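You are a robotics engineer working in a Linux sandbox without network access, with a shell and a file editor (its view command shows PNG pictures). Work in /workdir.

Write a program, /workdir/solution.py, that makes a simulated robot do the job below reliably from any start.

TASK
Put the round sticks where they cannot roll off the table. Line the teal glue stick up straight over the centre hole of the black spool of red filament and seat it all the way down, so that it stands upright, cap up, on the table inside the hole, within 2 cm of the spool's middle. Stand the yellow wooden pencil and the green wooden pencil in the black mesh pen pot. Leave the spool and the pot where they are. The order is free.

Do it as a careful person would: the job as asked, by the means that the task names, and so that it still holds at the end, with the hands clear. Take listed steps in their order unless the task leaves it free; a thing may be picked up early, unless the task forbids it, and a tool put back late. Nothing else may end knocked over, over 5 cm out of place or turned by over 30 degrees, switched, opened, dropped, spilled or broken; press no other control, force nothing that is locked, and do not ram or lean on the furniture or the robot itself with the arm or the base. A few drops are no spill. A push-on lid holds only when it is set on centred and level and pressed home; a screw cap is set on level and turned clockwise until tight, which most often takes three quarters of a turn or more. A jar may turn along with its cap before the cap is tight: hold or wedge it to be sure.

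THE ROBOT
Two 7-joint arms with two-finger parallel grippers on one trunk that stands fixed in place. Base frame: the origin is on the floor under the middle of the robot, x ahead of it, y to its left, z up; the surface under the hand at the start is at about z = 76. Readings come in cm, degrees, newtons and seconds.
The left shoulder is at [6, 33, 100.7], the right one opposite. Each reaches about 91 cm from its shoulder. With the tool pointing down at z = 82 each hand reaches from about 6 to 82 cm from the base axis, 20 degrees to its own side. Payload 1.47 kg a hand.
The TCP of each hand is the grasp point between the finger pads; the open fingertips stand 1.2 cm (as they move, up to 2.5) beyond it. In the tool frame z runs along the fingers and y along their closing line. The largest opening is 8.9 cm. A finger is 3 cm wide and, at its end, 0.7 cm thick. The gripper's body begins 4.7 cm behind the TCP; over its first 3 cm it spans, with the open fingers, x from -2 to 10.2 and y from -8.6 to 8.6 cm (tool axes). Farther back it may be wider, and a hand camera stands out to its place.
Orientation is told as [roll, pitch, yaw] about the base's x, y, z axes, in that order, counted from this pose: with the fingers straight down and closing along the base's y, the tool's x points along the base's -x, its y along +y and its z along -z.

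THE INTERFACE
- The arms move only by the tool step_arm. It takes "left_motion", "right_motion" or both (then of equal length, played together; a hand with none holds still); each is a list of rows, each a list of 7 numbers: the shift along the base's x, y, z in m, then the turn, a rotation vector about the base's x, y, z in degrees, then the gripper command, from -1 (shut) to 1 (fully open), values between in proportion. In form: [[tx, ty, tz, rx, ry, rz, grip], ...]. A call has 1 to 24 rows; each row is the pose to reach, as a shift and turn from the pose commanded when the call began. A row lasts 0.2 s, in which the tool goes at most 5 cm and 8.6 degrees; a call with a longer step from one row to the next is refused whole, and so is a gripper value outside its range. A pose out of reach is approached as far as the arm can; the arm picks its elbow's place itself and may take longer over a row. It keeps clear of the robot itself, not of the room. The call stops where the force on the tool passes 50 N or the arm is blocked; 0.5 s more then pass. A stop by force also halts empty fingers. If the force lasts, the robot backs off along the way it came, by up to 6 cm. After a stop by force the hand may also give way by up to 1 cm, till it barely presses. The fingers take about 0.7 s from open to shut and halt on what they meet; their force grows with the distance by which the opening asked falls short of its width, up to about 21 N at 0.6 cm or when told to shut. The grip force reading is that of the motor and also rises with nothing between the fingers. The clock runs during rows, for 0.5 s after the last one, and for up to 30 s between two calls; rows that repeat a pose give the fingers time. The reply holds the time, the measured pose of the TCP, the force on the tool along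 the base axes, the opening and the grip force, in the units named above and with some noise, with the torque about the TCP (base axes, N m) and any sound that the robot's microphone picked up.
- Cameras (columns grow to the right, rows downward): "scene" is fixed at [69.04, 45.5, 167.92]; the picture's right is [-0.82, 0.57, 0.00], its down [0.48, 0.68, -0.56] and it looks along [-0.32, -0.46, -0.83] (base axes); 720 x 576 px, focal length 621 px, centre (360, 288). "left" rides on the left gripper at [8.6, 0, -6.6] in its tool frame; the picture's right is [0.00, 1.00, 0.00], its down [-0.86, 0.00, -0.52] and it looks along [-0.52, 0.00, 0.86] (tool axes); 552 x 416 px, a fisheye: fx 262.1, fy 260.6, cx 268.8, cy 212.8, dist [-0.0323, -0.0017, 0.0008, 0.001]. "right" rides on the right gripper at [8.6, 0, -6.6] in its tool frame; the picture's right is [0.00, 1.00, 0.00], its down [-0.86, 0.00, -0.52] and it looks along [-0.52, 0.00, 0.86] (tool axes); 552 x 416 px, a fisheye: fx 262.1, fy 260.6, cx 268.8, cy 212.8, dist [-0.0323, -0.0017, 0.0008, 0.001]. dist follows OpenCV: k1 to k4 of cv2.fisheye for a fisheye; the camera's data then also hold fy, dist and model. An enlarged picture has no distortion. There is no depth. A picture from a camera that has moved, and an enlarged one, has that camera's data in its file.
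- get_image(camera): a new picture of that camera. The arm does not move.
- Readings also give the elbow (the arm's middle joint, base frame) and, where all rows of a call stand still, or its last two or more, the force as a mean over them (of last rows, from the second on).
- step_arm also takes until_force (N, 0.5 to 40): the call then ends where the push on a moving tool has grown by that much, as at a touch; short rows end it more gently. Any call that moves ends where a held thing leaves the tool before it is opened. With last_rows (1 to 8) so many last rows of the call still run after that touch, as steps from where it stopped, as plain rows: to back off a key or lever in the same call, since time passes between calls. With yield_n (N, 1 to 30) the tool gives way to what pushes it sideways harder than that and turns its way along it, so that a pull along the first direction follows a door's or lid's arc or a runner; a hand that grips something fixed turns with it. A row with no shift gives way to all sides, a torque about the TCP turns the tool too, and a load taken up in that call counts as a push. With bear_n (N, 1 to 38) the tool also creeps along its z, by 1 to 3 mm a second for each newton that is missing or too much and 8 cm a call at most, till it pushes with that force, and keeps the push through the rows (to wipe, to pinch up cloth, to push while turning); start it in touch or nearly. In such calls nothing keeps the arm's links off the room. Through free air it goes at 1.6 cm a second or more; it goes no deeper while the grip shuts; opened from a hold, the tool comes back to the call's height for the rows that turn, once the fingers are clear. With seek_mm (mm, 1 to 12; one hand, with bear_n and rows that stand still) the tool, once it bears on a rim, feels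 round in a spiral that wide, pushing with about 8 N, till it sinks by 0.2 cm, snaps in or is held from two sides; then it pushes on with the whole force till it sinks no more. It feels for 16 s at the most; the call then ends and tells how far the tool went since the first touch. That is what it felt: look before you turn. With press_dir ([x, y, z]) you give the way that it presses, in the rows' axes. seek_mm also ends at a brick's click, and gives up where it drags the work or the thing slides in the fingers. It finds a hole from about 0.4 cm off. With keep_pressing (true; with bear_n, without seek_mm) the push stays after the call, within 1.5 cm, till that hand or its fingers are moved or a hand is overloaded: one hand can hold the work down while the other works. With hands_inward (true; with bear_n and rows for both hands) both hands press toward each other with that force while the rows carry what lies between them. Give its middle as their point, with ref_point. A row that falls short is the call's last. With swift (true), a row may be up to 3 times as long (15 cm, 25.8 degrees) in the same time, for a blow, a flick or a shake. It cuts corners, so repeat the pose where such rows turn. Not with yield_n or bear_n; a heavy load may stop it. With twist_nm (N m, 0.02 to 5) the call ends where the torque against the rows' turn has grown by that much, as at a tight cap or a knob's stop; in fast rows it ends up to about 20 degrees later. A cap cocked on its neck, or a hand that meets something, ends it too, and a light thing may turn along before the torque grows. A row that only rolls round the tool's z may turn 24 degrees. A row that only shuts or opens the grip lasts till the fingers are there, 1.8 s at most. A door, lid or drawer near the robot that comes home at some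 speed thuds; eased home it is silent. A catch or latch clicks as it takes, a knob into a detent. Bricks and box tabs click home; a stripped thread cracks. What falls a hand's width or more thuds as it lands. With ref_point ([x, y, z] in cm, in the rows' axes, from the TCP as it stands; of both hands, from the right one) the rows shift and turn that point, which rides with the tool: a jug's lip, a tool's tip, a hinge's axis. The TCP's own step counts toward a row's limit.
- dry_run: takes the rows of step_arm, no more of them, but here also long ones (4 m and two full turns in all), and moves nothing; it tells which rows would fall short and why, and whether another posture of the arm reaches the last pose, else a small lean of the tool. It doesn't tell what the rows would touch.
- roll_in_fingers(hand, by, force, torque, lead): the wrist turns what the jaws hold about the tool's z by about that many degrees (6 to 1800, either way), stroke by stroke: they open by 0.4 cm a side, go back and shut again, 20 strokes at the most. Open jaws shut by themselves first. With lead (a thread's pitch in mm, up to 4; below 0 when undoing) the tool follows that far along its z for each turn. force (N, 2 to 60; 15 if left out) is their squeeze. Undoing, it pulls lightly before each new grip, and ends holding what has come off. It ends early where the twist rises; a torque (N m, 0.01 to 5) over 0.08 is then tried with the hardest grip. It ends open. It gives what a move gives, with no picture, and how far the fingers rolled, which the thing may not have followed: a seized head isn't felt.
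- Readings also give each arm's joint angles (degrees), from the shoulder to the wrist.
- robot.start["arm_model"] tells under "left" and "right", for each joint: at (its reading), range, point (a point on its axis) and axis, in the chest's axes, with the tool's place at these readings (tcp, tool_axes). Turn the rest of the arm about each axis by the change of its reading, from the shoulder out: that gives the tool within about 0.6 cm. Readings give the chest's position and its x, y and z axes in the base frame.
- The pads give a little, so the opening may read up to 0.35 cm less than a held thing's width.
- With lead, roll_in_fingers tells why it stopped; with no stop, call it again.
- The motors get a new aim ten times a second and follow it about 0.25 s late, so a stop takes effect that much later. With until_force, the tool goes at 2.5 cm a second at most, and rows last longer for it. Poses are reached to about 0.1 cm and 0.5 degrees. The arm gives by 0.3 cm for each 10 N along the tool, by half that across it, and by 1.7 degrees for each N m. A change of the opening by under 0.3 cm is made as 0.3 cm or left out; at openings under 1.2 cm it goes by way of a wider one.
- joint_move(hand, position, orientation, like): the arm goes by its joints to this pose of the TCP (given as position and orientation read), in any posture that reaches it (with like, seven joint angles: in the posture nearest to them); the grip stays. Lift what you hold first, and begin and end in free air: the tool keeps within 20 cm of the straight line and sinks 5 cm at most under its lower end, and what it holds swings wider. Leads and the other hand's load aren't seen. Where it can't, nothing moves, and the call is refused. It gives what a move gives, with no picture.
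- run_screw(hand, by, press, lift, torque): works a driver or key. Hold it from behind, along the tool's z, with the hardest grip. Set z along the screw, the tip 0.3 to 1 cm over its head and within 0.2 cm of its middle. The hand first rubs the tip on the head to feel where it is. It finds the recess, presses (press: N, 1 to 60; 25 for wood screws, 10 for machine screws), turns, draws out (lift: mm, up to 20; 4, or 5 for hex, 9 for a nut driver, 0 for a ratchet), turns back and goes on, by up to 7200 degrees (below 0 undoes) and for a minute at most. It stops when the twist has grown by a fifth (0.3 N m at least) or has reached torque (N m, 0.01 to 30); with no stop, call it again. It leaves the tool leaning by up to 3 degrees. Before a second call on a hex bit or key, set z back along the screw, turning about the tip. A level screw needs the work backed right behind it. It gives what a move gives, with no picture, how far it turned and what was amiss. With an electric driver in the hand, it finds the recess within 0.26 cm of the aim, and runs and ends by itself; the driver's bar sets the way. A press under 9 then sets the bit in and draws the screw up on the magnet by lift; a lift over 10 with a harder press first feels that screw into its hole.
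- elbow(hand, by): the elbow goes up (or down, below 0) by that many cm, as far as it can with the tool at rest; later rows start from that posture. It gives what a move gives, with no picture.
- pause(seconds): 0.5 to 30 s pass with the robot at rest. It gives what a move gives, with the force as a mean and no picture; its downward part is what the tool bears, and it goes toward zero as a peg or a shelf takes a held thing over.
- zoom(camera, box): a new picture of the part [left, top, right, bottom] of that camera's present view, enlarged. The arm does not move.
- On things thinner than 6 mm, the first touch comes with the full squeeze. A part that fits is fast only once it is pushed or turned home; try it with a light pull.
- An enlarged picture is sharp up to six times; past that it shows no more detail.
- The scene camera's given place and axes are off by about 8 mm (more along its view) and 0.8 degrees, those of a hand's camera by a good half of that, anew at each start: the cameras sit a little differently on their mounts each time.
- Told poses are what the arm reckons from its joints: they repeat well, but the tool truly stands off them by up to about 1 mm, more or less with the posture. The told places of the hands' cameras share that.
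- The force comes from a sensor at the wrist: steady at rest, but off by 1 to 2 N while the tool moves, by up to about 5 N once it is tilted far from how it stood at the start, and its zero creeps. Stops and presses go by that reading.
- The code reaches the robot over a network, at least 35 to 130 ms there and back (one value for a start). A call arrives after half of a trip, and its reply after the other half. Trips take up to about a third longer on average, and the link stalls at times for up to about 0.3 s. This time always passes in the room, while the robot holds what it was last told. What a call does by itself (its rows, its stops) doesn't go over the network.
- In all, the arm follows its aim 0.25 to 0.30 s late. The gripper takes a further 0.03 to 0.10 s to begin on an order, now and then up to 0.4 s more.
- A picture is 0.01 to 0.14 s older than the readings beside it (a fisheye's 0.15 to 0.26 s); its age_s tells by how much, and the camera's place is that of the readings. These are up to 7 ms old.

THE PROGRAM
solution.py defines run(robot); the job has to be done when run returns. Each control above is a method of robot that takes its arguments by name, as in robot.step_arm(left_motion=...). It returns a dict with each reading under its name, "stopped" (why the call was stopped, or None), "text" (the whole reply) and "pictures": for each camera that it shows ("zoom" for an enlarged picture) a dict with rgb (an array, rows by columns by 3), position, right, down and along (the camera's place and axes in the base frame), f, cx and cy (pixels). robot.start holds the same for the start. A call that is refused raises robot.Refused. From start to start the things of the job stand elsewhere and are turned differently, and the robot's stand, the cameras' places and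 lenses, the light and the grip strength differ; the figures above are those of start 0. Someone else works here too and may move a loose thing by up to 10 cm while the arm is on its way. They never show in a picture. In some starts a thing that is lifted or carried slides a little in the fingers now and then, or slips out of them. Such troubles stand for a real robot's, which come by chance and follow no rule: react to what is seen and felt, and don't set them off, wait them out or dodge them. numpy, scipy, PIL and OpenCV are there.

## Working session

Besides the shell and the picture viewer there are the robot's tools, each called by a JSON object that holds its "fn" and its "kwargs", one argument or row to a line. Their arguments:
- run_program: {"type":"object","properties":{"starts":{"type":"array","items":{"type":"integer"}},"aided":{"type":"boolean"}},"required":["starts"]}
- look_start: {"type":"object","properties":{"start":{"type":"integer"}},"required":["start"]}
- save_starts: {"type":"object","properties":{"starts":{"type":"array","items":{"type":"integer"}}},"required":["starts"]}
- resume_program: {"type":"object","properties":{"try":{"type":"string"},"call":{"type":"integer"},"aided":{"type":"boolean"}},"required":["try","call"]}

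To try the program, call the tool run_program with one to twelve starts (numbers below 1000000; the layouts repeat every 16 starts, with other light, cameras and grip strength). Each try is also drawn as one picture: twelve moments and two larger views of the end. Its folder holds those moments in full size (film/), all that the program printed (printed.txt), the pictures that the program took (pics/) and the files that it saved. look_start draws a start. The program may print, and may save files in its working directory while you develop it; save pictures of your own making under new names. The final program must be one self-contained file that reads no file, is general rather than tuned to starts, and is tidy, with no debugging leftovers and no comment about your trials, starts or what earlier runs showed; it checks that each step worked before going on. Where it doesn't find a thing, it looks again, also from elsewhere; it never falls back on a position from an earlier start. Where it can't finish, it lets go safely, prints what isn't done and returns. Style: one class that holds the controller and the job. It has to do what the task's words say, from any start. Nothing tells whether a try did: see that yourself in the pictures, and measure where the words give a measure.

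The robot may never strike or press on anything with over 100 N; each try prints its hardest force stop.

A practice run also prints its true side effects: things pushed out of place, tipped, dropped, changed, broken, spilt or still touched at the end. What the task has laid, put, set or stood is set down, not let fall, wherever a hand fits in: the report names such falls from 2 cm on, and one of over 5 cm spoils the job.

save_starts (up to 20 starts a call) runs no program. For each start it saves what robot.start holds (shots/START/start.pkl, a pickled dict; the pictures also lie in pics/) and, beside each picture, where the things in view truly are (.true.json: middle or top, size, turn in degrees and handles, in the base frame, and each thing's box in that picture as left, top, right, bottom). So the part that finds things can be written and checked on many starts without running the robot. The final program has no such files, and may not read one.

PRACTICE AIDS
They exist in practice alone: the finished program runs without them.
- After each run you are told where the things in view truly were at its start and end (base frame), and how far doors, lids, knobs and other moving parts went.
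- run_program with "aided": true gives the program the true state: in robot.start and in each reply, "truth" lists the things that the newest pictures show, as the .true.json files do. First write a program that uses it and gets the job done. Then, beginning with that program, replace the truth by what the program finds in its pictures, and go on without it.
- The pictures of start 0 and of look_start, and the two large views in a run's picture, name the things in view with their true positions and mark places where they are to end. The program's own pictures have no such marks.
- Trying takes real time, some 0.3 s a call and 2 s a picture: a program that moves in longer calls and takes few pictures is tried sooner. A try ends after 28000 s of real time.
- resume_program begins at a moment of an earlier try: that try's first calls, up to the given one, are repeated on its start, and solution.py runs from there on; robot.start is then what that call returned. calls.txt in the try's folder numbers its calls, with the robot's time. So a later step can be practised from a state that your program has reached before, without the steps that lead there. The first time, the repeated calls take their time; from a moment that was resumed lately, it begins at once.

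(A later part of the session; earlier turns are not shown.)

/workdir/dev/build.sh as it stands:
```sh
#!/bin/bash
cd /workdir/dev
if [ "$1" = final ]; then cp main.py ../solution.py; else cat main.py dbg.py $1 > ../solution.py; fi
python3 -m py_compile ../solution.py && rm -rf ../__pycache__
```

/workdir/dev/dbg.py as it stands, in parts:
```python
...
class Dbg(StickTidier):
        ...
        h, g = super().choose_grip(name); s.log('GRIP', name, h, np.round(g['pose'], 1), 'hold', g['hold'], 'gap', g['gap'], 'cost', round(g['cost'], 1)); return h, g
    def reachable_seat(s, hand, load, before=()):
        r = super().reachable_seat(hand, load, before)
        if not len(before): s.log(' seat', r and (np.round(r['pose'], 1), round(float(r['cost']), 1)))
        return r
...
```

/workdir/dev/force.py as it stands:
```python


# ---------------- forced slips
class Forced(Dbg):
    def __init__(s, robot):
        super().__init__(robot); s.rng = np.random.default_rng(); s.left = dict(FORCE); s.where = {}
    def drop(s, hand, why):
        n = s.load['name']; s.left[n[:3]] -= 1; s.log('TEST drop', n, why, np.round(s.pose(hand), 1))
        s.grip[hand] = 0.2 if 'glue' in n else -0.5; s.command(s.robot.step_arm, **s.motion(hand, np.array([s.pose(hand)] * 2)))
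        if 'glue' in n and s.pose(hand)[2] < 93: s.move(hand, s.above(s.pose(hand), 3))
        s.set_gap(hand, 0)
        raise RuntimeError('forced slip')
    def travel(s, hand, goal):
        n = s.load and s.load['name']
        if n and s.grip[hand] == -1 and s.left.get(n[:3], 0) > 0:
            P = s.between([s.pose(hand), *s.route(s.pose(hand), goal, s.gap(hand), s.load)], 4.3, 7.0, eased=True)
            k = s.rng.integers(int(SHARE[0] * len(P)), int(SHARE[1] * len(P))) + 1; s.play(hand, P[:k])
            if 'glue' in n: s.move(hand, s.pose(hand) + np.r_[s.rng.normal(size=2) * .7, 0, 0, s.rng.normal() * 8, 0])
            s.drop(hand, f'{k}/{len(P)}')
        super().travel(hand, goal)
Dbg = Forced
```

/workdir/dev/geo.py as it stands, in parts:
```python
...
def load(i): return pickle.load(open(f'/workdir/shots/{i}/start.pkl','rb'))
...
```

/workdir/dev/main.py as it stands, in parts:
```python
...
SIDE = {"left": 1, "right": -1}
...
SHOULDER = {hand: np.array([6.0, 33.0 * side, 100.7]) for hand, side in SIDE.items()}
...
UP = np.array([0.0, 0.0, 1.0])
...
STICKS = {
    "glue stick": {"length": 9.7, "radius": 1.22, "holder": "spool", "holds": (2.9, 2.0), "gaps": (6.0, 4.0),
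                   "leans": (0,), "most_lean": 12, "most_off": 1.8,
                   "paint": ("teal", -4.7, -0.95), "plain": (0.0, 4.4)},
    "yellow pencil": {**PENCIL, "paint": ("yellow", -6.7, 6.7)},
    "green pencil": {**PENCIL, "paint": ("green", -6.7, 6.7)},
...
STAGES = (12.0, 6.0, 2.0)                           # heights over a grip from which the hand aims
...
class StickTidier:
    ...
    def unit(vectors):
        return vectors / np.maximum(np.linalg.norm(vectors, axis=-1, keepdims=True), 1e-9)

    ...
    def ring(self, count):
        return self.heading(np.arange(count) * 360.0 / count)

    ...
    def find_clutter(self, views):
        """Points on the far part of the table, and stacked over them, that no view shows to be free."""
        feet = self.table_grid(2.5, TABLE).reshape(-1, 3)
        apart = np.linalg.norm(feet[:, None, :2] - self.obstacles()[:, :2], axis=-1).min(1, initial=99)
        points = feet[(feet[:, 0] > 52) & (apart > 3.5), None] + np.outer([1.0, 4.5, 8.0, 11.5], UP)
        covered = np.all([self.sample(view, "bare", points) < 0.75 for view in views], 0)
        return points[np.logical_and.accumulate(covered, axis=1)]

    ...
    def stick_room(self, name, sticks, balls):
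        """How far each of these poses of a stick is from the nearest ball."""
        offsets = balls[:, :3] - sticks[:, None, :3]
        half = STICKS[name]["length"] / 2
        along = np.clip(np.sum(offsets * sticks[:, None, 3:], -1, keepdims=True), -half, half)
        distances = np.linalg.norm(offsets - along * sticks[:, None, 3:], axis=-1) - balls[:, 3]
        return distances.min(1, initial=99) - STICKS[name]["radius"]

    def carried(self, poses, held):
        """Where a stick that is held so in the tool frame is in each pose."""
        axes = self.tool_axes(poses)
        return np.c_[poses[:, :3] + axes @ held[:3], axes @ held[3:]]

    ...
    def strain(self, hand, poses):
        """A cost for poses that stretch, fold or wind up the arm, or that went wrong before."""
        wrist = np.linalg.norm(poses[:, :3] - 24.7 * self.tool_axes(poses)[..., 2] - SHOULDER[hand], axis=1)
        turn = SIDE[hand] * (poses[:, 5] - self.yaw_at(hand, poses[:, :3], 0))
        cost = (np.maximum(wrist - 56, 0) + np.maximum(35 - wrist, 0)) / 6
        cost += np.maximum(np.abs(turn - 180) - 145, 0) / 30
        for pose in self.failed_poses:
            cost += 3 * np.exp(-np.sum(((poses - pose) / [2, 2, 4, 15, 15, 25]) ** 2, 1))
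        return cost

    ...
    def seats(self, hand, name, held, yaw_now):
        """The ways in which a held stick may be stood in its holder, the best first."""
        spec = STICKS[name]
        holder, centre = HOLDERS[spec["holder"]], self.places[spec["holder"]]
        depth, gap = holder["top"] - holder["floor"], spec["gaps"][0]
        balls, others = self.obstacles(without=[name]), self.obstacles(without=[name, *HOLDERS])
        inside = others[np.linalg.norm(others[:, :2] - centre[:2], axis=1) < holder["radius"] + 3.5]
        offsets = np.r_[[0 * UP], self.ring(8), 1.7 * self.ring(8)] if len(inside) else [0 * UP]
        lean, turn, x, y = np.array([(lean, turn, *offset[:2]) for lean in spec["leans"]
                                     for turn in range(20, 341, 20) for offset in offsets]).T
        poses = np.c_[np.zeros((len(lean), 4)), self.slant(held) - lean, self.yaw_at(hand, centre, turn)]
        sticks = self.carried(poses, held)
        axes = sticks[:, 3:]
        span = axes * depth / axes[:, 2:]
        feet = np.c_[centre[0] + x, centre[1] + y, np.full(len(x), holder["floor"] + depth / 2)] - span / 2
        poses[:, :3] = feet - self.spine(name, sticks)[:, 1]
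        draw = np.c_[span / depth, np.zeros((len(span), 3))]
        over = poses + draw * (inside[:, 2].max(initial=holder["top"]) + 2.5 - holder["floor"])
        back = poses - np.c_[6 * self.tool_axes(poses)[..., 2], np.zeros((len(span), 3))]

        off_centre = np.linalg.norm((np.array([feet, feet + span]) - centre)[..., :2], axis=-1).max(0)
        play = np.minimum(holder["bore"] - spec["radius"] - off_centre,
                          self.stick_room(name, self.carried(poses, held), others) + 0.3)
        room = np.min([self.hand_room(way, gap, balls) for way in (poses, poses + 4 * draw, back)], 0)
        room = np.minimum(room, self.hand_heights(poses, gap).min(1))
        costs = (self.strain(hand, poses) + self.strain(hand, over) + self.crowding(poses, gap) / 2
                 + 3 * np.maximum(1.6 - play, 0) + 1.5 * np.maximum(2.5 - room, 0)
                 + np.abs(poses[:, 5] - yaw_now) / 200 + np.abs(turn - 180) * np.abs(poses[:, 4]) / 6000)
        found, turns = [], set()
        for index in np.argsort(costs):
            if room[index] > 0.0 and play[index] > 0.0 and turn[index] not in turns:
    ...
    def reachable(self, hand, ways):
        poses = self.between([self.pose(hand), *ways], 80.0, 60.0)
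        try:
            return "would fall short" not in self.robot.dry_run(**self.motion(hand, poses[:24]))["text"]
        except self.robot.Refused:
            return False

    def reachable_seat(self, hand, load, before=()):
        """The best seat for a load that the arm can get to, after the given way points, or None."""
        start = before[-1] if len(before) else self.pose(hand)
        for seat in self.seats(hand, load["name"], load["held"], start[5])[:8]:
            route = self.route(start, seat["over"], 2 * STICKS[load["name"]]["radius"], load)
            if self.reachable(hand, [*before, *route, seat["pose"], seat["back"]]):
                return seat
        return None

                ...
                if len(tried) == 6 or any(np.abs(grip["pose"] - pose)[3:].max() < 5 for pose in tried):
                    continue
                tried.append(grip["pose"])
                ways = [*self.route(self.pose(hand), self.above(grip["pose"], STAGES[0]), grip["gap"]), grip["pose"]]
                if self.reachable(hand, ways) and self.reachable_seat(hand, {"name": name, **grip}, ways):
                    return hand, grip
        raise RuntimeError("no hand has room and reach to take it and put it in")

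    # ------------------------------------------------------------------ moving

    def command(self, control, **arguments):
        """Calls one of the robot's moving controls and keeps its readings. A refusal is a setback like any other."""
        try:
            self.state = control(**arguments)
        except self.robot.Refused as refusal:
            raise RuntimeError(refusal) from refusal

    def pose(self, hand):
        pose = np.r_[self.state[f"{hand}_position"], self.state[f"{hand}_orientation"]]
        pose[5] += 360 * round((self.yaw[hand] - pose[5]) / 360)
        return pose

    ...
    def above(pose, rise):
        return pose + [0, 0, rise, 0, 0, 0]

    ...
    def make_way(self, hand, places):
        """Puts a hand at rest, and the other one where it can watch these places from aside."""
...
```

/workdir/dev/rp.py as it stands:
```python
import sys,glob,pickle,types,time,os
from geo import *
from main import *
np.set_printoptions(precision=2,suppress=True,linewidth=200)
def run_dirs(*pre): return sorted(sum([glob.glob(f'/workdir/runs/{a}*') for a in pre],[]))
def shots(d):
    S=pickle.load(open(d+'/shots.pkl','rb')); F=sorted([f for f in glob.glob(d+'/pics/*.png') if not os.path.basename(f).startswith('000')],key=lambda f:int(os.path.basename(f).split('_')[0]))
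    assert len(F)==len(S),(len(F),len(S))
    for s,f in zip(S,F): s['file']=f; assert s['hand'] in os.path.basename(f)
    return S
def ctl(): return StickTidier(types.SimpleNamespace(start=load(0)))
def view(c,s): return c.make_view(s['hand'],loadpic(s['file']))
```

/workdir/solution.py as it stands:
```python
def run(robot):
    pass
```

{"fn": "resume_program", "kwargs": {
  "try": "009_start12",
  "call": 119
}}

```text
start 12: the program ran to its end; ended at 164 s after 0 calls; force stops 0; side effects: none; picture: runs/011_start12/film.png
truly, at the start (base frame, cm): glue stick middle [48.5, 48.1, 80.8], turned -127.0 degrees; table near end top [50.0, 3.0, 76.0], turned -90.0 degrees; pencil middle [34.8, 11.8, 76.4], turned -79.0 degrees; pen pot middle [48.6, -29.0, 80.9], turned 94.0 degrees; pencil middle [48.1, -42.4, 76.4], turned -175.0 degrees; filament spool middle [46.2, 10.8, 78.2], turned -90.0 degrees; parts scale tare button middle [59.4, 33.5, 77.9], slid to -0.0 (shut 0.0, open 0.2)
truly, at the end (base frame, cm): glue stick middle [46.2, 10.2, 80.8], turned -135.0 degrees; table near end top [50.0, 3.0, 76.0], turned -90.0 degrees; pencil middle [34.8, 11.8, 76.4], turned -79.0 degrees; pen pot middle [48.6, -29.0, 80.9], turned 94.0 degrees; pencil middle [49.4, -30.2, 83.4], turned 123.0 degrees; filament spool middle [46.2, 10.8, 78.2], turned -90.0 degrees; parts scale tare button middle [59.4, 33.5, 77.9], slid to -0.0 (shut 0.0, open 0.2)
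truly, parts that move: parts scale tare button slides from 0 (shut) to 2 (open) mm: -0 at the start, -0 to -0 on the way, -0 at the end; servo tester switch turns from -12 (shut) to 12 (open) degrees: -12 at the start, -12 to -12 on the way, -12 at the end; front left charger contact slides from 0 (shut) to 3 (open) mm: -0 at the start, -0 to -0 on the way, -0 at the end; servo tester knob turns from -80 (shut) to 80 (open) degrees: -0 at the start, -0 to -0 on the way, -0 at the end; rear left charger contact slides from 0 (shut) to 3 (open) mm: -0 at the start, -0 to -0 on the way, -0 at the end; print key slides from 0 (shut) to 2 (open) mm: -0 at the start, -0 to -0 on the way, -0 at the end; bed carriage slides from 0 (shut) to 130 (open) mm: 0 at the start, 0 to 0 on the way, 0 at the end; printer stop key slides from 0 (shut) to 2 (open) mm: -0 at the start, -0 to -0 on the way, -0 at the end
```

{"fn": "resume_program", "kwargs": {
  "try": "009_start14",
  "call": 246
}}

```text
start 14: the program ran to its end; ended at 327 s after 0 calls; force stops 0; side effects: pen pot pencil5 is still touched; pen pot pencil2 was dropped, not set down; pen pot pencil5 was dropped, not set down; picture: runs/012_start14/film.png
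truly, at the start (base frame, cm): glue stick middle [51.8, 26.3, 80.8], turned 94.0 degrees; table near end top [60.0, 3.0, 76.0], turned -90.0 degrees; pencil middle [52.2, 5.9, 76.4], turned -133.0 degrees; pen pot middle [55.4, -8.7, 80.9], turned 71.0 degrees; pencil middle [57.0, -34.5, 76.4], turned -114.0 degrees
truly, at the end (base frame, cm): glue stick middle [74.4, 12.7, 80.8], turned 171.0 degrees; table near end top [60.0, 3.0, 76.0], turned -90.0 degrees; pencil middle [55.2, -10.0, 83.6], turned -41.0 degrees; pen pot middle [54.2, -8.6, 80.9], turned 71.0 degrees; pencil middle [53.5, -9.6, 84.5], turned -34.0 degrees; printed bearing block middle [75.0, -6.0, 77.1], turned -90.0 degrees; sanding block middle [74.0, -22.0, 77.5], turned -90.0 degrees; filament spool middle [74.0, 13.0, 78.2], turned -90.0 degrees; print key middle [85.9, -12.5, 79.0], slid to -0.0 (shut 0.0, open 0.2); printer stop key middle [85.9, -16.0, 79.0], slid to -0.0 (shut 0.0, open 0.2); filament dryer switch middle [80.2, -33.0, 78.5], turned to -12.0 degrees (shut -12.0, open 12.0); printer switch middle [85.7, 6.0, 78.6], turned to -12.0 degrees (shut -12.0, open 12.0); build plate middle [94.0, -5.0, 84.7], turned -90.0 degrees; bed carriage middle [94.0, -5.0, 83.6], slid to 0.0 (shut 0.0, open 13.0)
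truly, parts that move: print key slides from 0 (shut) to 2 (open) mm: -0 at the start, -0 to -0 on the way, -0 at the end; printer stop key slides from 0 (shut) to 2 (open) mm: -0 at the start, -0 to -0 on the way, -0 at the end; printer switch turns from -12 (shut) to 12 (open) degrees: -12 at the start, -12 to -12 on the way, -12 at the end; filament dryer switch turns from -12 (shut) to 12 (open) degrees: -12 at the start, -12 to -12 on the way, -12 at the end; filament dryer lid turns from 0 (shut) to 105 (open) degrees: -0 at the start, -0 to -0 on the way, -0 at the end; turntable switch turns from -12 (shut) to 12 (open) degrees: -12 at the start, -12 to -12 on the way, -12 at the end; turntable plate turns from 0 (shut) to 360 (open) degrees: 0 at the start, 0 to 0 on the way, 0 at the end; top drawer unit drawer slides from 0 (shut) to 455 (open) mm: 0 at the start, 0 to 0 on the way, 0 at the end
```

```bash
cd /workdir; awk '($2>254 && $2<275) || ($2>333)' runs/009_start14/calls.txt | tr '\n' ';'; echo;  awk '($2>205 && $2<233)|| ($2>278)' runs/009_start12/calls.txt | tr '\n' ';'
```

```text
204 254.3 s dry_run;205 259.0 s step_arm;206 260.2 s step_arm;207 261.2 s step_arm;208 262.4 s step_arm;209 263.6 s step_arm;210 268.2 s step_arm;211 272.8 s step_arm;212 274.2 s step_arm;213 274.3 s get_image;214 274.4 s get_image;249 333.2 s step_arm;250 334.4 s step_arm;251 334.5 s get_image;252 334.6 s get_image;253 336.3 s step_arm;254 342.2 s step_arm;255 343.8 s step_arm;256 344.7 s step_arm;257 349.5 s joint_move;258 349.5 s get_image;259 349.6 s get_image;260 351.4 s step_arm;261 352.6 s step_arm;262 353.4 s step_arm;263 354.6 s step_arm;
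143 208.3 s step_arm;144 209.6 s step_arm;145 210.6 s step_arm;146 211.7 s step_arm;147 212.9 s step_arm;148 217.5 s step_arm;149 220.6 s step_arm;150 227.6 s joint_move;151 228.4 s step_arm;152 231.7 s step_arm;153 231.7 s get_image;154 231.8 s get_image;181 280.2 s step_arm;182 280.3 s get_image;183 280.4 s get_image;184 281.6 s step_arm;185 282.9 s step_arm;186 286.4 s step_arm;187 287.6 s step_arm;188 287.7 s get_image;189 287.8 s get_image;190 289.6 s step_arm;191 294.2 s step_arm;192 298.9 s step_arm;193 300.7 s step_arm;194 305.4 s joint_move;195 305.5 s get_image;196 305.6 s get_image;197 307.7 s step_arm;198 308.9 s step_arm;199 309.8 s step_arm;200 311.0 s step_arm;
```

{"fn": "resume_program", "kwargs": {
  "try": "009_start14",
  "call": 214
}}

```text
start 14: the program ran to its end; ended at 274 s after 0 calls; force stops 0; side effects: pen pot pencil5 was dropped, not set down; picture: runs/013_start14/film.png
truly, at the start (base frame, cm): glue stick middle [51.8, 26.3, 80.8], turned 94.0 degrees; table near end top [60.0, 3.0, 76.0], turned -90.0 degrees; pencil middle [52.2, 5.9, 76.4], turned -133.0 degrees; pen pot middle [55.4, -8.7, 80.9], turned 71.0 degrees; pencil middle [57.0, -34.5, 76.4], turned -114.0 degrees
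truly, at the end (base frame, cm): glue stick middle [74.4, 12.7, 80.8], turned 171.0 degrees; table near end top [60.0, 3.0, 76.0], turned -90.0 degrees; pencil middle [56.3, -10.2, 83.6], turned -43.0 degrees; pen pot middle [55.4, -8.7, 80.9], turned 72.0 degrees; pencil middle [69.0, -18.4, 78.7], turned 170.0 degrees
truly, parts that move: print key slides from 0 (shut) to 2 (open) mm: -0 at the start, -0 to -0 on the way, -0 at the end; printer stop key slides from 0 (shut) to 2 (open) mm: -0 at the start, -0 to -0 on the way, -0 at the end; printer switch turns from -12 (shut) to 12 (open) degrees: -12 at the start, -12 to -12 on the way, -12 at the end; filament dryer switch turns from -12 (shut) to 12 (open) degrees: -12 at the start, -12 to -12 on the way, -12 at the end; filament dryer lid turns from 0 (shut) to 105 (open) degrees: -0 at the start, -0 to -0 on the way, -0 at the end; turntable switch turns from -12 (shut) to 12 (open) degrees: -12 at the start, -12 to -12 on the way, -12 at the end; turntable plate turns from 0 (shut) to 360 (open) degrees: 0 at the start, 0 to 0 on the way, 0 at the end; top drawer unit drawer slides from 0 (shut) to 455 (open) mm: 0 at the start, 0 to 0 on the way, 0 at the end
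```

{"fn": "resume_program", "kwargs": {
  "try": "009_start12",
  "call": 154
}}

```text
start 12: the program ran to its end; ended at 231 s after 0 calls; force stops 0; side effects: none; picture: runs/014_start12/film.png
truly, at the start (base frame, cm): glue stick middle [48.5, 48.1, 80.8], turned -127.0 degrees; table near end top [50.0, 3.0, 76.0], turned -90.0 degrees; pencil middle [34.8, 11.8, 76.4], turned -79.0 degrees; pen pot middle [48.6, -29.0, 80.9], turned 94.0 degrees; pencil middle [48.1, -42.4, 76.4], turned -175.0 degrees; filament spool middle [46.2, 10.8, 78.2], turned -90.0 degrees; parts scale tare button middle [59.4, 33.5, 77.9], slid to -0.0 (shut 0.0, open 0.2)
truly, at the end (base frame, cm): glue stick middle [46.2, 10.2, 80.8], turned -135.0 degrees; table near end top [50.0, 3.0, 76.0], turned -90.0 degrees; pencil middle [59.4, -41.0, 76.4], turned 125.0 degrees; pen pot middle [48.6, -29.0, 80.9], turned 94.0 degrees; pencil middle [49.4, -30.2, 83.4], turned 123.0 degrees; filament spool middle [46.2, 10.8, 78.2], turned -90.0 degrees; parts scale tare button middle [59.4, 33.5, 77.9], slid to -0.0 (shut 0.0, open 0.2)
truly, parts that move: parts scale tare button slides from 0 (shut) to 2 (open) mm: -0 at the start, -0 to -0 on the way, -0 at the end; print key slides from 0 (shut) to 2 (open) mm: -0 at the start, -0 to -0 on the way, -0 at the end; printer stop key slides from 0 (shut) to 2 (open) mm: -0 at the start, -0 to -0 on the way, -0 at the end; bed carriage slides from 0 (shut) to 130 (open) mm: 0 at the start, 0 to 0 on the way, 0 at the end; filament dryer lid turns from 0 (shut) to 105 (open) degrees: -0 at the start, -0 to -0 on the way, -0 at the end; turntable switch turns from -12 (shut) to 12 (open) degrees: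 -12 at the start, -12 to -12 on the way, -12 at the end
```

{"fn": "resume_program", "kwargs": {
  "try": "009_start12",
  "call": 183
}}

```text
start 12: the program ran to its end; ended at 280 s after 0 calls; force stops 0; side effects: pen pot pencil2 is still touched; picture: runs/015_start12/film.png
truly, at the start (base frame, cm): glue stick middle [48.5, 48.1, 80.8], turned -127.0 degrees; table near end top [50.0, 3.0, 76.0], turned -90.0 degrees; pencil middle [34.8, 11.8, 76.4], turned -79.0 degrees; pen pot middle [48.6, -29.0, 80.9], turned 94.0 degrees; pencil middle [48.1, -42.4, 76.4], turned -175.0 degrees; filament spool middle [46.2, 10.8, 78.2], turned -90.0 degrees; parts scale tare button middle [59.4, 33.5, 77.9], slid to -0.0 (shut 0.0, open 0.2)
truly, at the end (base frame, cm): glue stick middle [46.2, 10.2, 80.8], turned -135.0 degrees; table near end top [50.0, 3.0, 76.0], turned -90.0 degrees; pencil middle [50.6, -28.7, 84.8], turned 125.0 degrees; pen pot middle [48.6, -29.0, 80.9], turned 94.0 degrees; pencil middle [49.4, -30.2, 83.4], turned 123.0 degrees; sanding block middle [64.0, -22.0, 77.5], turned -90.0 degrees; filament dryer switch middle [70.2, -33.0, 78.5], turned to -12.0 degrees (shut -12.0, open 12.0); printed bearing block middle [65.0, -6.0, 77.1], turned -90.0 degrees; printer stop key middle [75.9, -16.0, 79.0], slid to -0.0 (shut 0.0, open 0.2); print key middle [75.9, -12.5, 79.0], slid to -0.0 (shut 0.0, open 0.2); filament dryer lid middle [79.6, -40.0, 86.5], turned to -0.0 degrees (shut 0.0, open 105.0); filament dryer middle [80.0, -40.0, 80.2], turned -90.0 degrees; turntable switch middle [65.2, -59.5, 78.1], turned to -12.0 degrees (shut -12.0, open 12.0); filament spool middle [46.2, 10.8, 78.2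], turned -90.0 degrees; build plate middle [84.0, -5.0, 84.7], turned -90.0 degrees; bed carriage middle [84.0, -5.0, 83.6], slid to 0.0 (shut 0.0, open 13.0)
truly, parts that move: parts scale tare button slides from 0 (shut) to 2 (open) mm: -0 at the start, -0 to -0 on the way, -0 at the end; filament dryer lid turns from 0 (shut) to 105 (open) degrees: -0 at the start, -0 to -0 on the way, -0 at the end; turntable switch turns from -12 (shut) to 12 (open) degrees: -12 at the start, -12 to -12 on the way, -12 at the end; turntable plate turns from 0 (shut) to 360 (open) degrees: 0 at the start, 0 to 0 on the way, 0 at the end; printer stop key slides from 0 (shut) to 2 (open) mm: -0 at the start, -0 to -0 on the way, -0 at the end; print key slides from 0 (shut) to 2 (open) mm: -0 at the start, -0 to -0 on the way, -0 at the end; top drawer unit drawer slides from 0 (shut) to 455 (open) mm: 0 at the start, 0 to 0 on the way, 0 at the end; bed carriage slides from 0 (shut) to 130 (open) mm: 0 at the start, 0 to 0 on the way, 0 at the end
```

```bash
cd /workdir; awk '($2>283 && $2<327)' runs/009_start14/calls.txt | tr '\n' ';'; echo;  awk '($2>233 && $2<281)' runs/009_start12/calls.txt | tr '\n' ';'
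```

```text
218 283.1 s step_arm;219 283.2 s dry_run;220 283.5 s dry_run;221 287.1 s step_arm;222 288.3 s step_arm;223 288.4 s get_image;224 288.5 s get_image;225 292.8 s step_arm;226 292.9 s get_image;227 293.0 s get_image;228 295.7 s step_arm;229 295.8 s get_image;230 295.9 s get_image;231 298.8 s step_arm;232 300.0 s step_arm;233 301.2 s step_arm;234 301.3 s get_image;235 301.4 s get_image;236 302.5 s dry_run;237 307.3 s step_arm;238 312.1 s step_arm;239 315.3 s step_arm;240 315.4 s get_image;241 315.5 s get_image;242 321.1 s step_arm;243 324.2 s step_arm;244 326.6 s step_arm;245 326.7 s get_image;246 326.8 s get_image;
155 234.3 s dry_run;156 234.8 s dry_run;157 239.4 s step_arm;158 244.1 s step_arm;159 247.1 s step_arm;160 248.3 s step_arm;161 248.4 s get_image;162 248.5 s get_image;163 253.3 s step_arm;164 253.3 s get_image;165 253.5 s get_image;166 256.2 s step_arm;167 256.2 s get_image;168 256.4 s get_image;169 258.9 s step_arm;170 260.2 s step_arm;171 261.4 s step_arm;172 261.5 s get_image;173 261.6 s get_image;174 262.9 s dry_run;175 267.6 s step_arm;176 268.6 s step_arm;177 268.8 s get_image;178 268.9 s get_image;179 274.6 s step_arm;180 277.6 s step_arm;181 280.2 s step_arm;182 280.3 s get_image;183 280.4 s get_image;
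```

{"fn": "resume_program", "kwargs": {
  "try": "009_start12",
  "call": 184
}}

```text
start 12: the program ran to its end; ended at 281 s after 0 calls; force stops 0; side effects: pen pot pencil2 was dropped, not set down; picture: runs/016_start12/film.png
truly, at the start (base frame, cm): glue stick middle [48.5, 48.1, 80.8], turned -127.0 degrees; table near end top [50.0, 3.0, 76.0], turned -90.0 degrees; pencil middle [34.8, 11.8, 76.4], turned -79.0 degrees; pen pot middle [48.6, -29.0, 80.9], turned 94.0 degrees; pencil middle [48.1, -42.4, 76.4], turned -175.0 degrees; filament spool middle [46.2, 10.8, 78.2], turned -90.0 degrees; parts scale tare button middle [59.4, 33.5, 77.9], slid to -0.0 (shut 0.0, open 0.2)
truly, at the end (base frame, cm): glue stick middle [46.2, 10.2, 80.8], turned -135.0 degrees; table near end top [50.0, 3.0, 76.0], turned -90.0 degrees; pencil middle [50.2, -29.8, 83.6], turned 119.0 degrees; pen pot middle [48.6, -29.0, 80.9], turned 94.0 degrees; pencil middle [49.4, -30.3, 83.4], turned 123.0 degrees; sanding block middle [64.0, -22.0, 77.5], turned -90.0 degrees; filament dryer switch middle [70.2, -33.0, 78.5], turned to -12.0 degrees (shut -12.0, open 12.0); printed bearing block middle [65.0, -6.0, 77.1], turned -90.0 degrees; printer stop key middle [75.9, -16.0, 79.0], slid to -0.0 (shut 0.0, open 0.2); print key middle [75.9, -12.5, 79.0], slid to -0.0 (shut 0.0, open 0.2); filament dryer lid middle [79.6, -40.0, 86.5], turned to -0.0 degrees (shut 0.0, open 105.0); filament dryer middle [80.0, -40.0, 80.2], turned -90.0 degrees; turntable switch middle [65.2, -59.5, 78.1], turned to -12.0 degrees (shut -12.0, open 12.0); filament spool middle [46.2, 10.8, 78.2], turned -90.0 degrees; build plate middle [84.0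, -5.0, 84.7], turned -90.0 degrees; bed carriage middle [84.0, -5.0, 83.6], slid to 0.0 (shut 0.0, open 13.0)
truly, parts that move: parts scale tare button slides from 0 (shut) to 2 (open) mm: -0 at the start, -0 to -0 on the way, -0 at the end; filament dryer switch turns from -12 (shut) to 12 (open) degrees: -12 at the start, -12 to -12 on the way, -12 at the end; printer stop key slides from 0 (shut) to 2 (open) mm: -0 at the start, -0 to -0 on the way, -0 at the end; print key slides from 0 (shut) to 2 (open) mm: -0 at the start, -0 to -0 on the way, -0 at the end; filament dryer lid turns from 0 (shut) to 105 (open) degrees: -0 at the start, -0 to -0 on the way, -0 at the end; turntable switch turns from -12 (shut) to 12 (open) degrees: -12 at the start, -12 to -12 on the way, -12 at the end; bed carriage slides from 0 (shut) to 130 (open) mm: 0 at the start, 0 to 0 on the way, 0 at the end
```

{"fn": "resume_program", "kwargs": {
  "try": "009_start14",
  "call": 241
}}

```text
start 14: the program ran to its end; ended at 316 s after 0 calls; force stops 0; side effects: pen pot pencil5 is still touched; pen pot pencil2 was dropped, not set down; pen pot pencil5 was dropped, not set down; picture: runs/017_start14/film.png
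truly, at the start (base frame, cm): glue stick middle [51.8, 26.3, 80.8], turned 94.0 degrees; table near end top [60.0, 3.0, 76.0], turned -90.0 degrees; pencil middle [52.2, 5.9, 76.4], turned -133.0 degrees; pen pot middle [55.4, -8.7, 80.9], turned 71.0 degrees; pencil middle [57.0, -34.5, 76.4], turned -114.0 degrees
truly, at the end (base frame, cm): glue stick middle [74.4, 12.7, 80.8], turned 171.0 degrees; table near end top [60.0, 3.0, 76.0], turned -90.0 degrees; pencil middle [56.3, -10.2, 83.6], turned -43.0 degrees; pen pot middle [55.4, -8.7, 80.9], turned 72.0 degrees; pencil middle [57.3, -12.2, 101.8], turned -34.0 degrees; sanding block middle [74.0, -22.0, 77.5], turned -90.0 degrees; printed bearing block middle [75.0, -6.0, 77.1], turned -90.0 degrees; print head cable middle [97.0, -12.5, 109.4]; print key middle [85.9, -12.5, 79.0], slid to -0.0 (shut 0.0, open 0.2); printer stop key middle [85.9, -16.0, 79.0], slid to -0.0 (shut 0.0, open 0.2); filament spool middle [74.0, 13.0, 78.2], turned -90.0 degrees; build plate middle [94.0, -5.0, 84.7], turned -90.0 degrees; print head middle [100.1, -5.0, 101.7], slid to 0.0 (shut -6.0, open 6.0); bed carriage middle [94.0, -5.0, 83.6], slid to 0.0 (shut 0.0, open 13.0); filament tube middle [99.9, -2.4, 111.4]; printer switch middle [85.7, 6.0, 78.6], turned to -12.0 degrees (shut -12.0, open 12.0)
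truly, parts that move: printer stop key slides from 0 (shut) to 2 (open) mm: -0 at the start, -0 to -0 on the way, -0 at the end; bed carriage slides from 0 (shut) to 130 (open) mm: 0 at the start, 0 to 0 on the way, 0 at the end; filament dryer lid turns from 0 (shut) to 105 (open) degrees: -0 at the start, -0 to -0 on the way, -0 at the end; print head slides from -60 (shut) to 60 (open) mm: 0 at the start, 0 to 0 on the way, 0 at the end; top drawer unit drawer slides from 0 (shut) to 455 (open) mm: 0 at the start, 0 to 0 on the way, 0 at the end; print key slides from 0 (shut) to 2 (open) mm: -0 at the start, -0 to -0 on the way, -0 at the end; printer switch turns from -12 (shut) to 12 (open) degrees: -12 at the start, -12 to -12 on the way, -12 at the end
```

```bash
cd /workdir/dev; cat > edit.py <<'E'
s=open('/workdir/dev/main.py').read()
def sub(a,b):
    global s
    assert s.count(a)==1,(s.count(a),a)
    s=s.replace(a,b)
def between(a,b,new):
    global s
    i=s.index(a); j=s.index(b,i); s=s[:i]+new+s[j:]
def save(): open('/workdir/dev/main.py','w').write(s)
E
python3 - <<'E'
from edit import *
sub("cost = (np.maximum(wrist - 56, 0) + np.maximum(35 - wrist, 0)) / 6","cost = np.interp(wrist, [5, 35, 56, 67, 90], [5, 0, 0, 2, 15])")
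sub("np.r_[[0 * UP], self.ring(8), 1.7 * self.ring(8)]","np.r_[[0 * UP], 0.8 * self.ring(8), 1.4 * self.ring(12)]")
sub("self.stick_room(name, self.carried(poses, held), others) + 0.3)","self.stick_room(name, self.carried(poses, held), others) + 0.7)")
between("    def reachable_seat(self","    # ------------------------------------------------------------------ moving",'''    def reachable_seat(self, hand, load, before=(), margin=0.0):
        """The best seat for a load that the arm gets to after the given way points, with so much
        reach to spare, or None."""
        start = before[-1] if len(before) else self.pose(hand)
        for seat in self.seats(hand, load["name"], load["held"], start[5])[:8]:
            over = seat["over"] + np.r_[margin * self.unit(seat["over"][:3] - SHOULDER[hand]), 0, 0, 0]
            route = self.route(start, over, 2 * STICKS[load["name"]]["radius"], load)
            if self.reachable(hand, [*before, *route, seat["pose"], seat["back"]]):
                return seat
        return None

    def shortlist(self, hand, name):
        """A hand's best grips on a stick, a few at each pitch, ranked by how well they also put it in."""
        chosen = []
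        for grip in self.grips(hand, name):
            yaws = [other["pose"][5] for other in chosen if other["pose"][4] == grip["pose"][4]]
            if len(yaws) < 3 and all(abs(yaw - grip["pose"][5]) > 5 for yaw in yaws):
                chosen.append(grip)
        for grip in chosen:
            seats = self.seats(hand, name, grip["held"], grip["pose"][5])
            grip["cost"] += (seats[0]["cost"] if seats else np.inf) - SIDE[hand] * self.places[name][1] / 40
        return sorted((grip for grip in chosen if grip["cost"] < np.inf), key=lambda grip: grip["cost"])

    def choose_grip(self, name):
        """A hand and a grip with which a stick can be both taken and put in; the other hand makes way."""
        grips = {hand: self.shortlist(hand, name) for hand in SIDE}
        hands = sorted((hand for hand in SIDE if grips[hand]), key=lambda hand: grips[hand][0]["cost"])
        for margin, hand in itertools.product((1.5, 0.0), hands):
            self.make_way(hand, [self.places[name], self.places[STICKS[name]["holder"]]])
            for grip in grips[hand]:
                ways = [*self.route(self.pose(hand), self.above(grip["pose"], STAGES[0]), grip["gap"]), grip["pose"]]
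                if self.reachable(hand, ways) and self.reachable_seat(hand, {"name": name, **grip}, ways, margin):
                    return hand, grip
        raise RuntimeError("no hand has room and reach to take it and put it in")

''')
save()
E
sed -i 's/def reachable_seat(s, hand, load, before=()):/def reachable_seat(s, hand, load, before=(), margin=0):/; s/r = super().reachable_seat(hand, load, before)/r = super().reachable_seat(hand, load, before, margin)/' dbg.py
cat > t_plan.py <<'E'
from rp import *
for d in run_dirs(*sys.argv[1:]):
    S=[s for s in shots(d) if s['mount'].any()]; c=ctl(); a,b=S[:2]
    for s in (a,b): c.mount_error[s['hand']]=s['mount']
    c.places=dict(S[4]['places']); c.clutter=c.find_clutter([view(c,s) for s in (a,b)])
    out=[]
    for n in STICKS:
        if n not in c.places: continue
        t=time.process_time(); G={h:c.shortlist(h,n) for h in SIDE}; t=time.process_time()-t
        h=min((h for h in SIDE if G[h]),key=lambda h:G[h][0]['cost']); g=G[h][0]
        out.append(f"{n[:3]} {h[0]} p{g['pose'][4]:.0f} y{g['pose'][5]:.0f} h{g['hold']} g{g['gap']} c{g['cost']:.1f} {t:.1f}s")
        if 'glue' in n: c.places[n]=np.r_[c.places['spool'][:2],80.85,0,0,-1]
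    print(d[-7:],c.places['spool'][:2].round(),c.places['pot'][:2].round(),' | '.join(out))
E
python3 t_plan.py 007 008 009
```

```text
_start1 [62. 15.] [37. -6.] glu l p0 y77 h2.9 g6.0 c3.2 0.7s | yel l p0 y200 h3.8 g3.0 c1.3 0.3s | gre r p0 y-199 h3.8 g3.0 c0.6 0.4s
_start2 [54. 38.] [45. 15.] glu l p0 y79 h2.9 g6.0 c1.2 0.7s | yel r p0 y-171 h3.8 g3.0 c1.2 0.3s | gre r p0 y-69 h3.8 g3.0 c0.2 0.4s
_start5 [54.  5.] [ 52. -28.] glu l p0 y-9 h2.0 g6.0 c2.4 0.7s | yel l p0 y87 h3.8 g3.0 c0.8 4.4s | gre r p0 y-299 h3.8 g3.0 c1.5 0.2s
_start6 [65.  8.] [ 61. -20.] glu l p0 y72 h2.9 g6.0 c5.2 0.6s | yel r p0 y-76 h3.8 g3.0 c1.2 0.3s | gre r p0 y-36 h3.8 g3.0 c2.2 0.4s
start10 [54. 12.] [68.  2.] glu l p0 y63 h2.9 g6.0 c1.5 5.1s | yel l p0 y71 h3.8 g3.0 c1.3 0.3s | gre r p0 y-312 h3.8 g3.0 c1.1 0.3s
_start3 [59. 12.] [ 47. -21.] glu l p0 y62 h2.9 g6.0 c2.3 0.6s | yel l p0 y16 h3.8 g3.0 c0.8 0.2s | gre l p0 y31 h3.8 g3.0 c1.2 0.4s
_start4 [57. 25.] [61.  9.] glu l p0 y94 h2.9 g6.0 c1.5 0.6s | yel r p0 y-84 h3.8 g3.0 c1.0 0.3s | gre r p0 y-152 h3.8 g3.0 c0.6 0.3s
_start7 [64. 19.] [44. -0.] glu l p0 y64 h2.9 g6.0 c3.3 0.6s | yel l p0 y9 h3.8 g3.0 c3.7 0.3s | gre r p0 y-156 h3.8 g3.0 c0.6 0.3s
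_start8 [61. 21.] [53. -7.] glu l p0 y62 h2.9 g6.0 c2.2 0.6s | yel l p0 y197 h3.8 g3.0 c1.1 0.4s | gre r p0 y-151 h3.8 g3.0 c2.3 0.4s
_start9 [60.  5.] [49. -9.] glu l p0 y64 h2.9 g6.0 c3.7 0.6s | yel l p0 y50 h3.8 g3.0 c0.6 0.3s | gre r p0 y-105 h3.8 g3.0 c0.2 0.3s
start11 [60. 17.] [ 58. -21.] glu l p0 y55 h2.0 g6.0 c1.9 0.6s | yel l p0 y163 h3.8 g3.0 c1.0 0.4s | gre r p0 y-80 h3.8 g3.0 c0.7 0.3s
start12 [46. 11.] [ 48. -29.] glu l p0 y79 h2.9 g6.0 c1.3 0.7s | yel l p0 y281 h3.8 g3.0 c2.9 0.4s | gre r p0 y-176 h3.8 g3.0 c0.9 0.4s
start13 [63. 17.] [36. -2.] glu l p0 y73 h2.9 g6.0 c2.9 0.6s | yel l p0 y110 h3.8 g3.0 c1.4 0.3s | gre r p0 y-50 h3.8 g3.0 c0.9 0.4s
start14 [74. 13.] [55. -9.] glu l p20 y111 h2.9 g6.0 c7.7 0.6s | yel l p0 y46 h3.8 g3.0 c1.1 0.3s | gre r p0 y-114 h3.8 g3.0 c0.5 0.2s
start15 [61.  9.] [42. -9.] glu l p0 y51 h2.9 g6.0 c3.7 0.5s | yel l p0 y177 h3.8 g3.0 c0.9 0.3s | gre r p0 y-55 h3.8 g3.0 c0.8 0.3s
```

```bash
cd /workdir/dev; cat > /tmp/cfg.py <<'E'
FORCE = {'glu': 1}; SHARE = (0.97, 1.0)
E
sed -i 's/s.rng.normal(size=2) \* .7, 0, 0, s.rng.normal() \* 8, 0\]/s.rng.normal(size=2) * .6, 0, 0, s.rng.choice([-1, 1]) * s.rng.uniform(8, 20), 0]/' force.py; ./build.sh "force.py /tmp/cfg.py"
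```

```text
(no output)
```

{"fn": "run_program", "kwargs": {
  "starts": [14,0,1,2,5],
  "aided": true
}}

```text
start 14: the program ran to its end; ended at 277 s after 204 calls; force stops 0; side effects: glue stick was let fall 5 cm into its place; picture: runs/018_start14/film.png
truly, at the start (base frame, cm): glue stick middle [51.8, 26.3, 80.8], turned 94.0 degrees; table near end top [60.0, 3.0, 76.0], turned -90.0 degrees; pencil middle [52.2, 5.9, 76.4], turned -133.0 degrees; pen pot middle [55.4, -8.7, 80.9], turned 71.0 degrees; pencil middle [57.0, -34.5, 76.4], turned -114.0 degrees
truly, at the end (base frame, cm): glue stick middle [74.7, 13.1, 80.8], turned -13.0 degrees; table near end top [60.0, 3.0, 76.0], turned -90.0 degrees; pencil middle [56.3, -10.1, 83.6], turned -48.0 degrees; pen pot middle [55.4, -8.7, 80.9], turned 71.0 degrees; pencil middle [57.6, -8.3, 84.0], turned 179.0 degrees
truly, parts that move: parts scale tare button slides from 0 (shut) to 2 (open) mm: -0 at the start, -0 to -0 on the way, -0 at the end; printer switch turns from -12 (shut) to 12 (open) degrees: -12 at the start, -12 to -12 on the way, -12 at the end; front right charger contact slides from 0 (shut) to 3 (open) mm: -0 at the start, -0 to -0 on the way, -0 at the end; bed carriage slides from 0 (shut) to 130 (open) mm: 0 at the start, 0 to 0 on the way, 0 at the end; front left charger contact slides from 0 (shut) to 3 (open) mm: -0 at the start, -0 to -0 on the way, -0 at the end; print head slides from -60 (shut) to 60 (open) mm: 0 at the start, 0 to 0 on the way, 0 at the end; printer gantry slides from 0 (shut) to 135 (open) mm: 0 at the start, 0 to 0 on the way, 0 at the end; print key slides from 0 (shut) to 2 (open) mm: -0 at the start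, -0 to -0 on the way, -0 at the end
The glue stick: forced slip

start 0: the program ran to its end; ended at 251 s after 167 calls; force stops 0; side effects: glue stick was dropped, not set down; glue stick was let fall 6 cm into its place; picture: runs/018_start0/film.png
truly, at the start (base frame, cm): glue stick middle [39.6, 13.2, 80.8], turned 163.0 degrees; table near end top [55.0, -2.0, 76.0], turned -90.0 degrees; pencil middle [48.1, 29.0, 76.4], turned -6.0 degrees; pen pot middle [57.3, -23.2, 80.9], turned -143.0 degrees; pencil middle [54.5, -40.1, 76.4], turned -42.0 degrees; filament spool middle [56.5, 7.6, 78.2], turned -90.0 degrees
truly, at the end (base frame, cm): glue stick middle [57.1, 8.5, 80.8], turned 153.0 degrees; table near end top [55.0, -2.0, 76.0], turned -90.0 degrees; pencil middle [58.8, -23.7, 83.5], turned 142.0 degrees; pen pot middle [57.3, -23.2, 80.9], turned -143.0 degrees; pencil middle [58.2, -24.6, 83.6], turned -35.0 degrees
truly, parts that move: parts scale tare button slides from 0 (shut) to 2 (open) mm: -0 at the start, -0 to -0 on the way, -0 at the end; printer switch turns from -12 (shut) to 12 (open) degrees: -12 at the start, -12 to -12 on the way, -12 at the end; print key slides from 0 (shut) to 2 (open) mm: -0 at the start, -0 to -0 on the way, -0 at the end; bed carriage slides from 0 (shut) to 130 (open) mm: 0 at the start, 0 to 0 on the way, 0 at the end; printer stop key slides from 0 (shut) to 2 (open) mm: -0 at the start, -0 to -0 on the way, -0 at the end; print head slides from -60 (shut) to 60 (open) mm: 0 at the start, 0 to 0 on the way, 0 at the end; filament dryer switch turns from -12 (shut) to 12 (open) degrees: -12 at the start, -12 to -12 on the way, -12 at the end; filament dryer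 lid turns from 0 (shut) to 105 (open) degrees: -0 at the start, -0 to -0 on the way, -0 at the end
The glue stick: forced slip
The yellow pencil: stopped in row 12 (left hand): the held thing left the tool; the commanded pose is now the measured one

start 1: the program ran to its end; ended at 311 s after 218 calls; force stops 0; side effects: none; picture: runs/018_start1/film.png
truly, at the start (base frame, cm): glue stick middle [36.0, 42.4, 80.8], turned -55.0 degrees; table near end top [50.0, 3.0, 76.0], turned -90.0 degrees; pencil middle [38.6, 16.1, 76.4], turned 20.0 degrees; pen pot middle [36.7, -6.4, 80.9], turned 36.0 degrees; pencil middle [44.3, -46.4, 76.4], turned -18.0 degrees; parts scale tare button middle [59.4, 33.5, 77.9], slid to -0.0 (shut 0.0, open 0.2); filament spool middle [62.1, 15.3, 78.2], turned -90.0 degrees; parts scale middle [68.0, 39.0, 76.9], turned -90.0 degrees
truly, at the end (base frame, cm): glue stick middle [61.3, 14.8, 80.8], turned -98.0 degrees; table near end top [50.0, 3.0, 76.0], turned -90.0 degrees; pencil middle [38.2, -6.9, 83.6], turned -13.0 degrees; pen pot middle [36.7, -6.4, 80.9], turned 36.0 degrees; pencil middle [38.1, -6.2, 83.9], turned -22.0 degrees; parts scale tare button middle [59.4, 33.5, 77.9], slid to -0.0 (shut 0.0, open 0.2)
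truly, parts that move: parts scale tare button slides from 0 (shut) to 2 (open) mm: -0 at the start, -0 to -0 on the way, -0 at the end; front left charger contact slides from 0 (shut) to 3 (open) mm: -0 at the start, -0 to -0 on the way, -0 at the end; front right charger contact slides from 0 (shut) to 3 (open) mm: -0 at the start, -0 to -0 on the way, -0 at the end; bed carriage slides from 0 (shut) to 130 (open) mm: 0 at the start, 0 to 0 on the way, 0 at the end; rear right charger contact slides from 0 (shut) to 3 (open) mm: -0 at the start, -0 to -0 on the way, -0 at the end; print key slides from 0 (shut) to 2 (open) mm: -0 at the start, -0 to -0 on the way, -0 at the end; print head slides from -60 (shut) to 60 (open) mm: 0 at the start, 0 to 0 on the way, 0 at the end; printer gantry slides from 0 (shut) to 135 (open) mm: 0 at the start, 0 to 0 on the way, 0 at the end
The glue stick: stopped in row 8 (left hand): the held thing left the tool; the commanded pose is now the measured one
The glue stick: forced slip

start 2: the program ran to its end; ended at 414 s after 270 calls; force stops 0; side effects: glue stick tipped; glue stick was let fall 4 cm into its place; picture: runs/018_start2/film.png
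truly, at the start (base frame, cm): glue stick middle [57.5, 51.2, 80.8], turned -62.0 degrees; table near end top [55.0, 3.0, 76.0], turned -90.0 degrees; pencil middle [43.1, -0.6, 76.4], turned -173.0 degrees; pen pot middle [45.0, 15.0, 80.9], turned -45.0 degrees; pencil middle [54.2, -35.4, 76.4], turned -70.0 degrees; filament spool middle [53.3, 34.9, 78.2], turned -90.0 degrees; parts scale tare button middle [64.4, 33.5, 77.9], slid to -0.0 (shut 0.0, open 0.2)
truly, at the end (base frame, cm): glue stick middle [53.7, 32.8, 81.7], turned -133.0 degrees; table near end top [55.0, 3.0, 76.0], turned -90.0 degrees; pencil middle [46.1, 16.1, 83.5], turned -130.0 degrees; pen pot middle [45.0, 15.0, 80.9], turned -45.0 degrees; pencil middle [45.4, 16.6, 83.6], turned -129.0 degrees; filament spool middle [53.3, 34.9, 78.2], turned -90.0 degrees
truly, parts that move: parts scale tare button slides from 0 (shut) to 2 (open) mm: -0 at the start, -0 to -0 on the way, -0 at the end; servo tester knob turns from -80 (shut) to 80 (open) degrees: -0 at the start, -0 to -0 on the way, -0 at the end; front left charger contact slides from 0 (shut) to 3 (open) mm: -0 at the start, -0 to -0 on the way, -0 at the end; rear left charger contact slides from 0 (shut) to 3 (open) mm: -0 at the start, -0 to -0 on the way, -0 at the end; servo tester switch turns from -12 (shut) to 12 (open) degrees: -12 at the start, -12 to -12 on the way, -12 at the end; servo horn turns from -88 (shut) to 88 (open) degrees: -0 at the start, -0 to -0 on the way, -0 at the end; printer switch turns from -12 (shut) to 12 (open) degrees: -12 at the start, -12 to -12 on the way, -12 at the end; print key slides from 0 (shut) to 2 (open) mm: -0 at the start, -0 to -0 on the way, -0 at the end
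The glue stick: forced slip
The glue stick: no hand has room and reach to take it and put it in
The glue stick: it is no longer in sight
The glue stick: it is no longer in sight
The glue stick: it is no longer in sight
The glue stick: it is no longer in sight
The glue stick: it is no longer in sight
Not done: the glue stick does not stand in the spool.

start 5: the program ran to its end; ended at 308 s after 224 calls; force stops 0; side effects: none; picture: runs/018_start5/film.png
truly, at the start (base frame, cm): glue stick middle [44.7, 2.2, 80.8], turned -171.0 degrees; table near end top [50.0, -2.0, 76.0], turned -90.0 degrees; pencil middle [36.8, 7.7, 76.4], turned -93.0 degrees; pen pot middle [52.0, -27.9, 80.9], turned 101.0 degrees; pencil middle [41.4, -35.3, 76.4], turned 60.0 degrees
truly, at the end (base frame, cm): glue stick middle [54.6, 5.9, 80.8], turned 38.0 degrees; table near end top [50.0, -2.0, 76.0], turned -90.0 degrees; pencil middle [53.7, -28.7, 83.7], turned -55.0 degrees; pen pot middle [52.0, -27.9, 80.9], turned 101.0 degrees; pencil middle [52.9, -29.1, 83.4], turned 129.0 degrees; parts scale tare button middle [59.4, 28.5, 77.9], slid to -0.0 (shut 0.0, open 0.2)
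truly, parts that move: parts scale tare button slides from 0 (shut) to 2 (open) mm: -0 at the start, -0 to -0 on the way, -0 at the end; printer switch turns from -12 (shut) to 12 (open) degrees: -12 at the start, -12 to -12 on the way, -12 at the end; print key slides from 0 (shut) to 2 (open) mm: -0 at the start, -0 to -0 on the way, -0 at the end; printer stop key slides from 0 (shut) to 2 (open) mm: -0 at the start, -0 to -0 on the way, -0 at the end; bed carriage slides from 0 (shut) to 130 (open) mm: 0 at the start, 0 to 0 on the way, 0 at the end; print head slides from -60 (shut) to 60 (open) mm: 0 at the start, 0 to 0 on the way, 0 at the end; front left charger contact slides from 0 (shut) to 3 (open) mm: -0 at the start, -0 to -0 on the way, -0 at the end; front right charger contact slides from 0 (shut) to 3 (open) mm: -0 at the start, -0 to -0 on the way, -0 at the end
The glue stick: forced slip
The glue stick: it has moved
```

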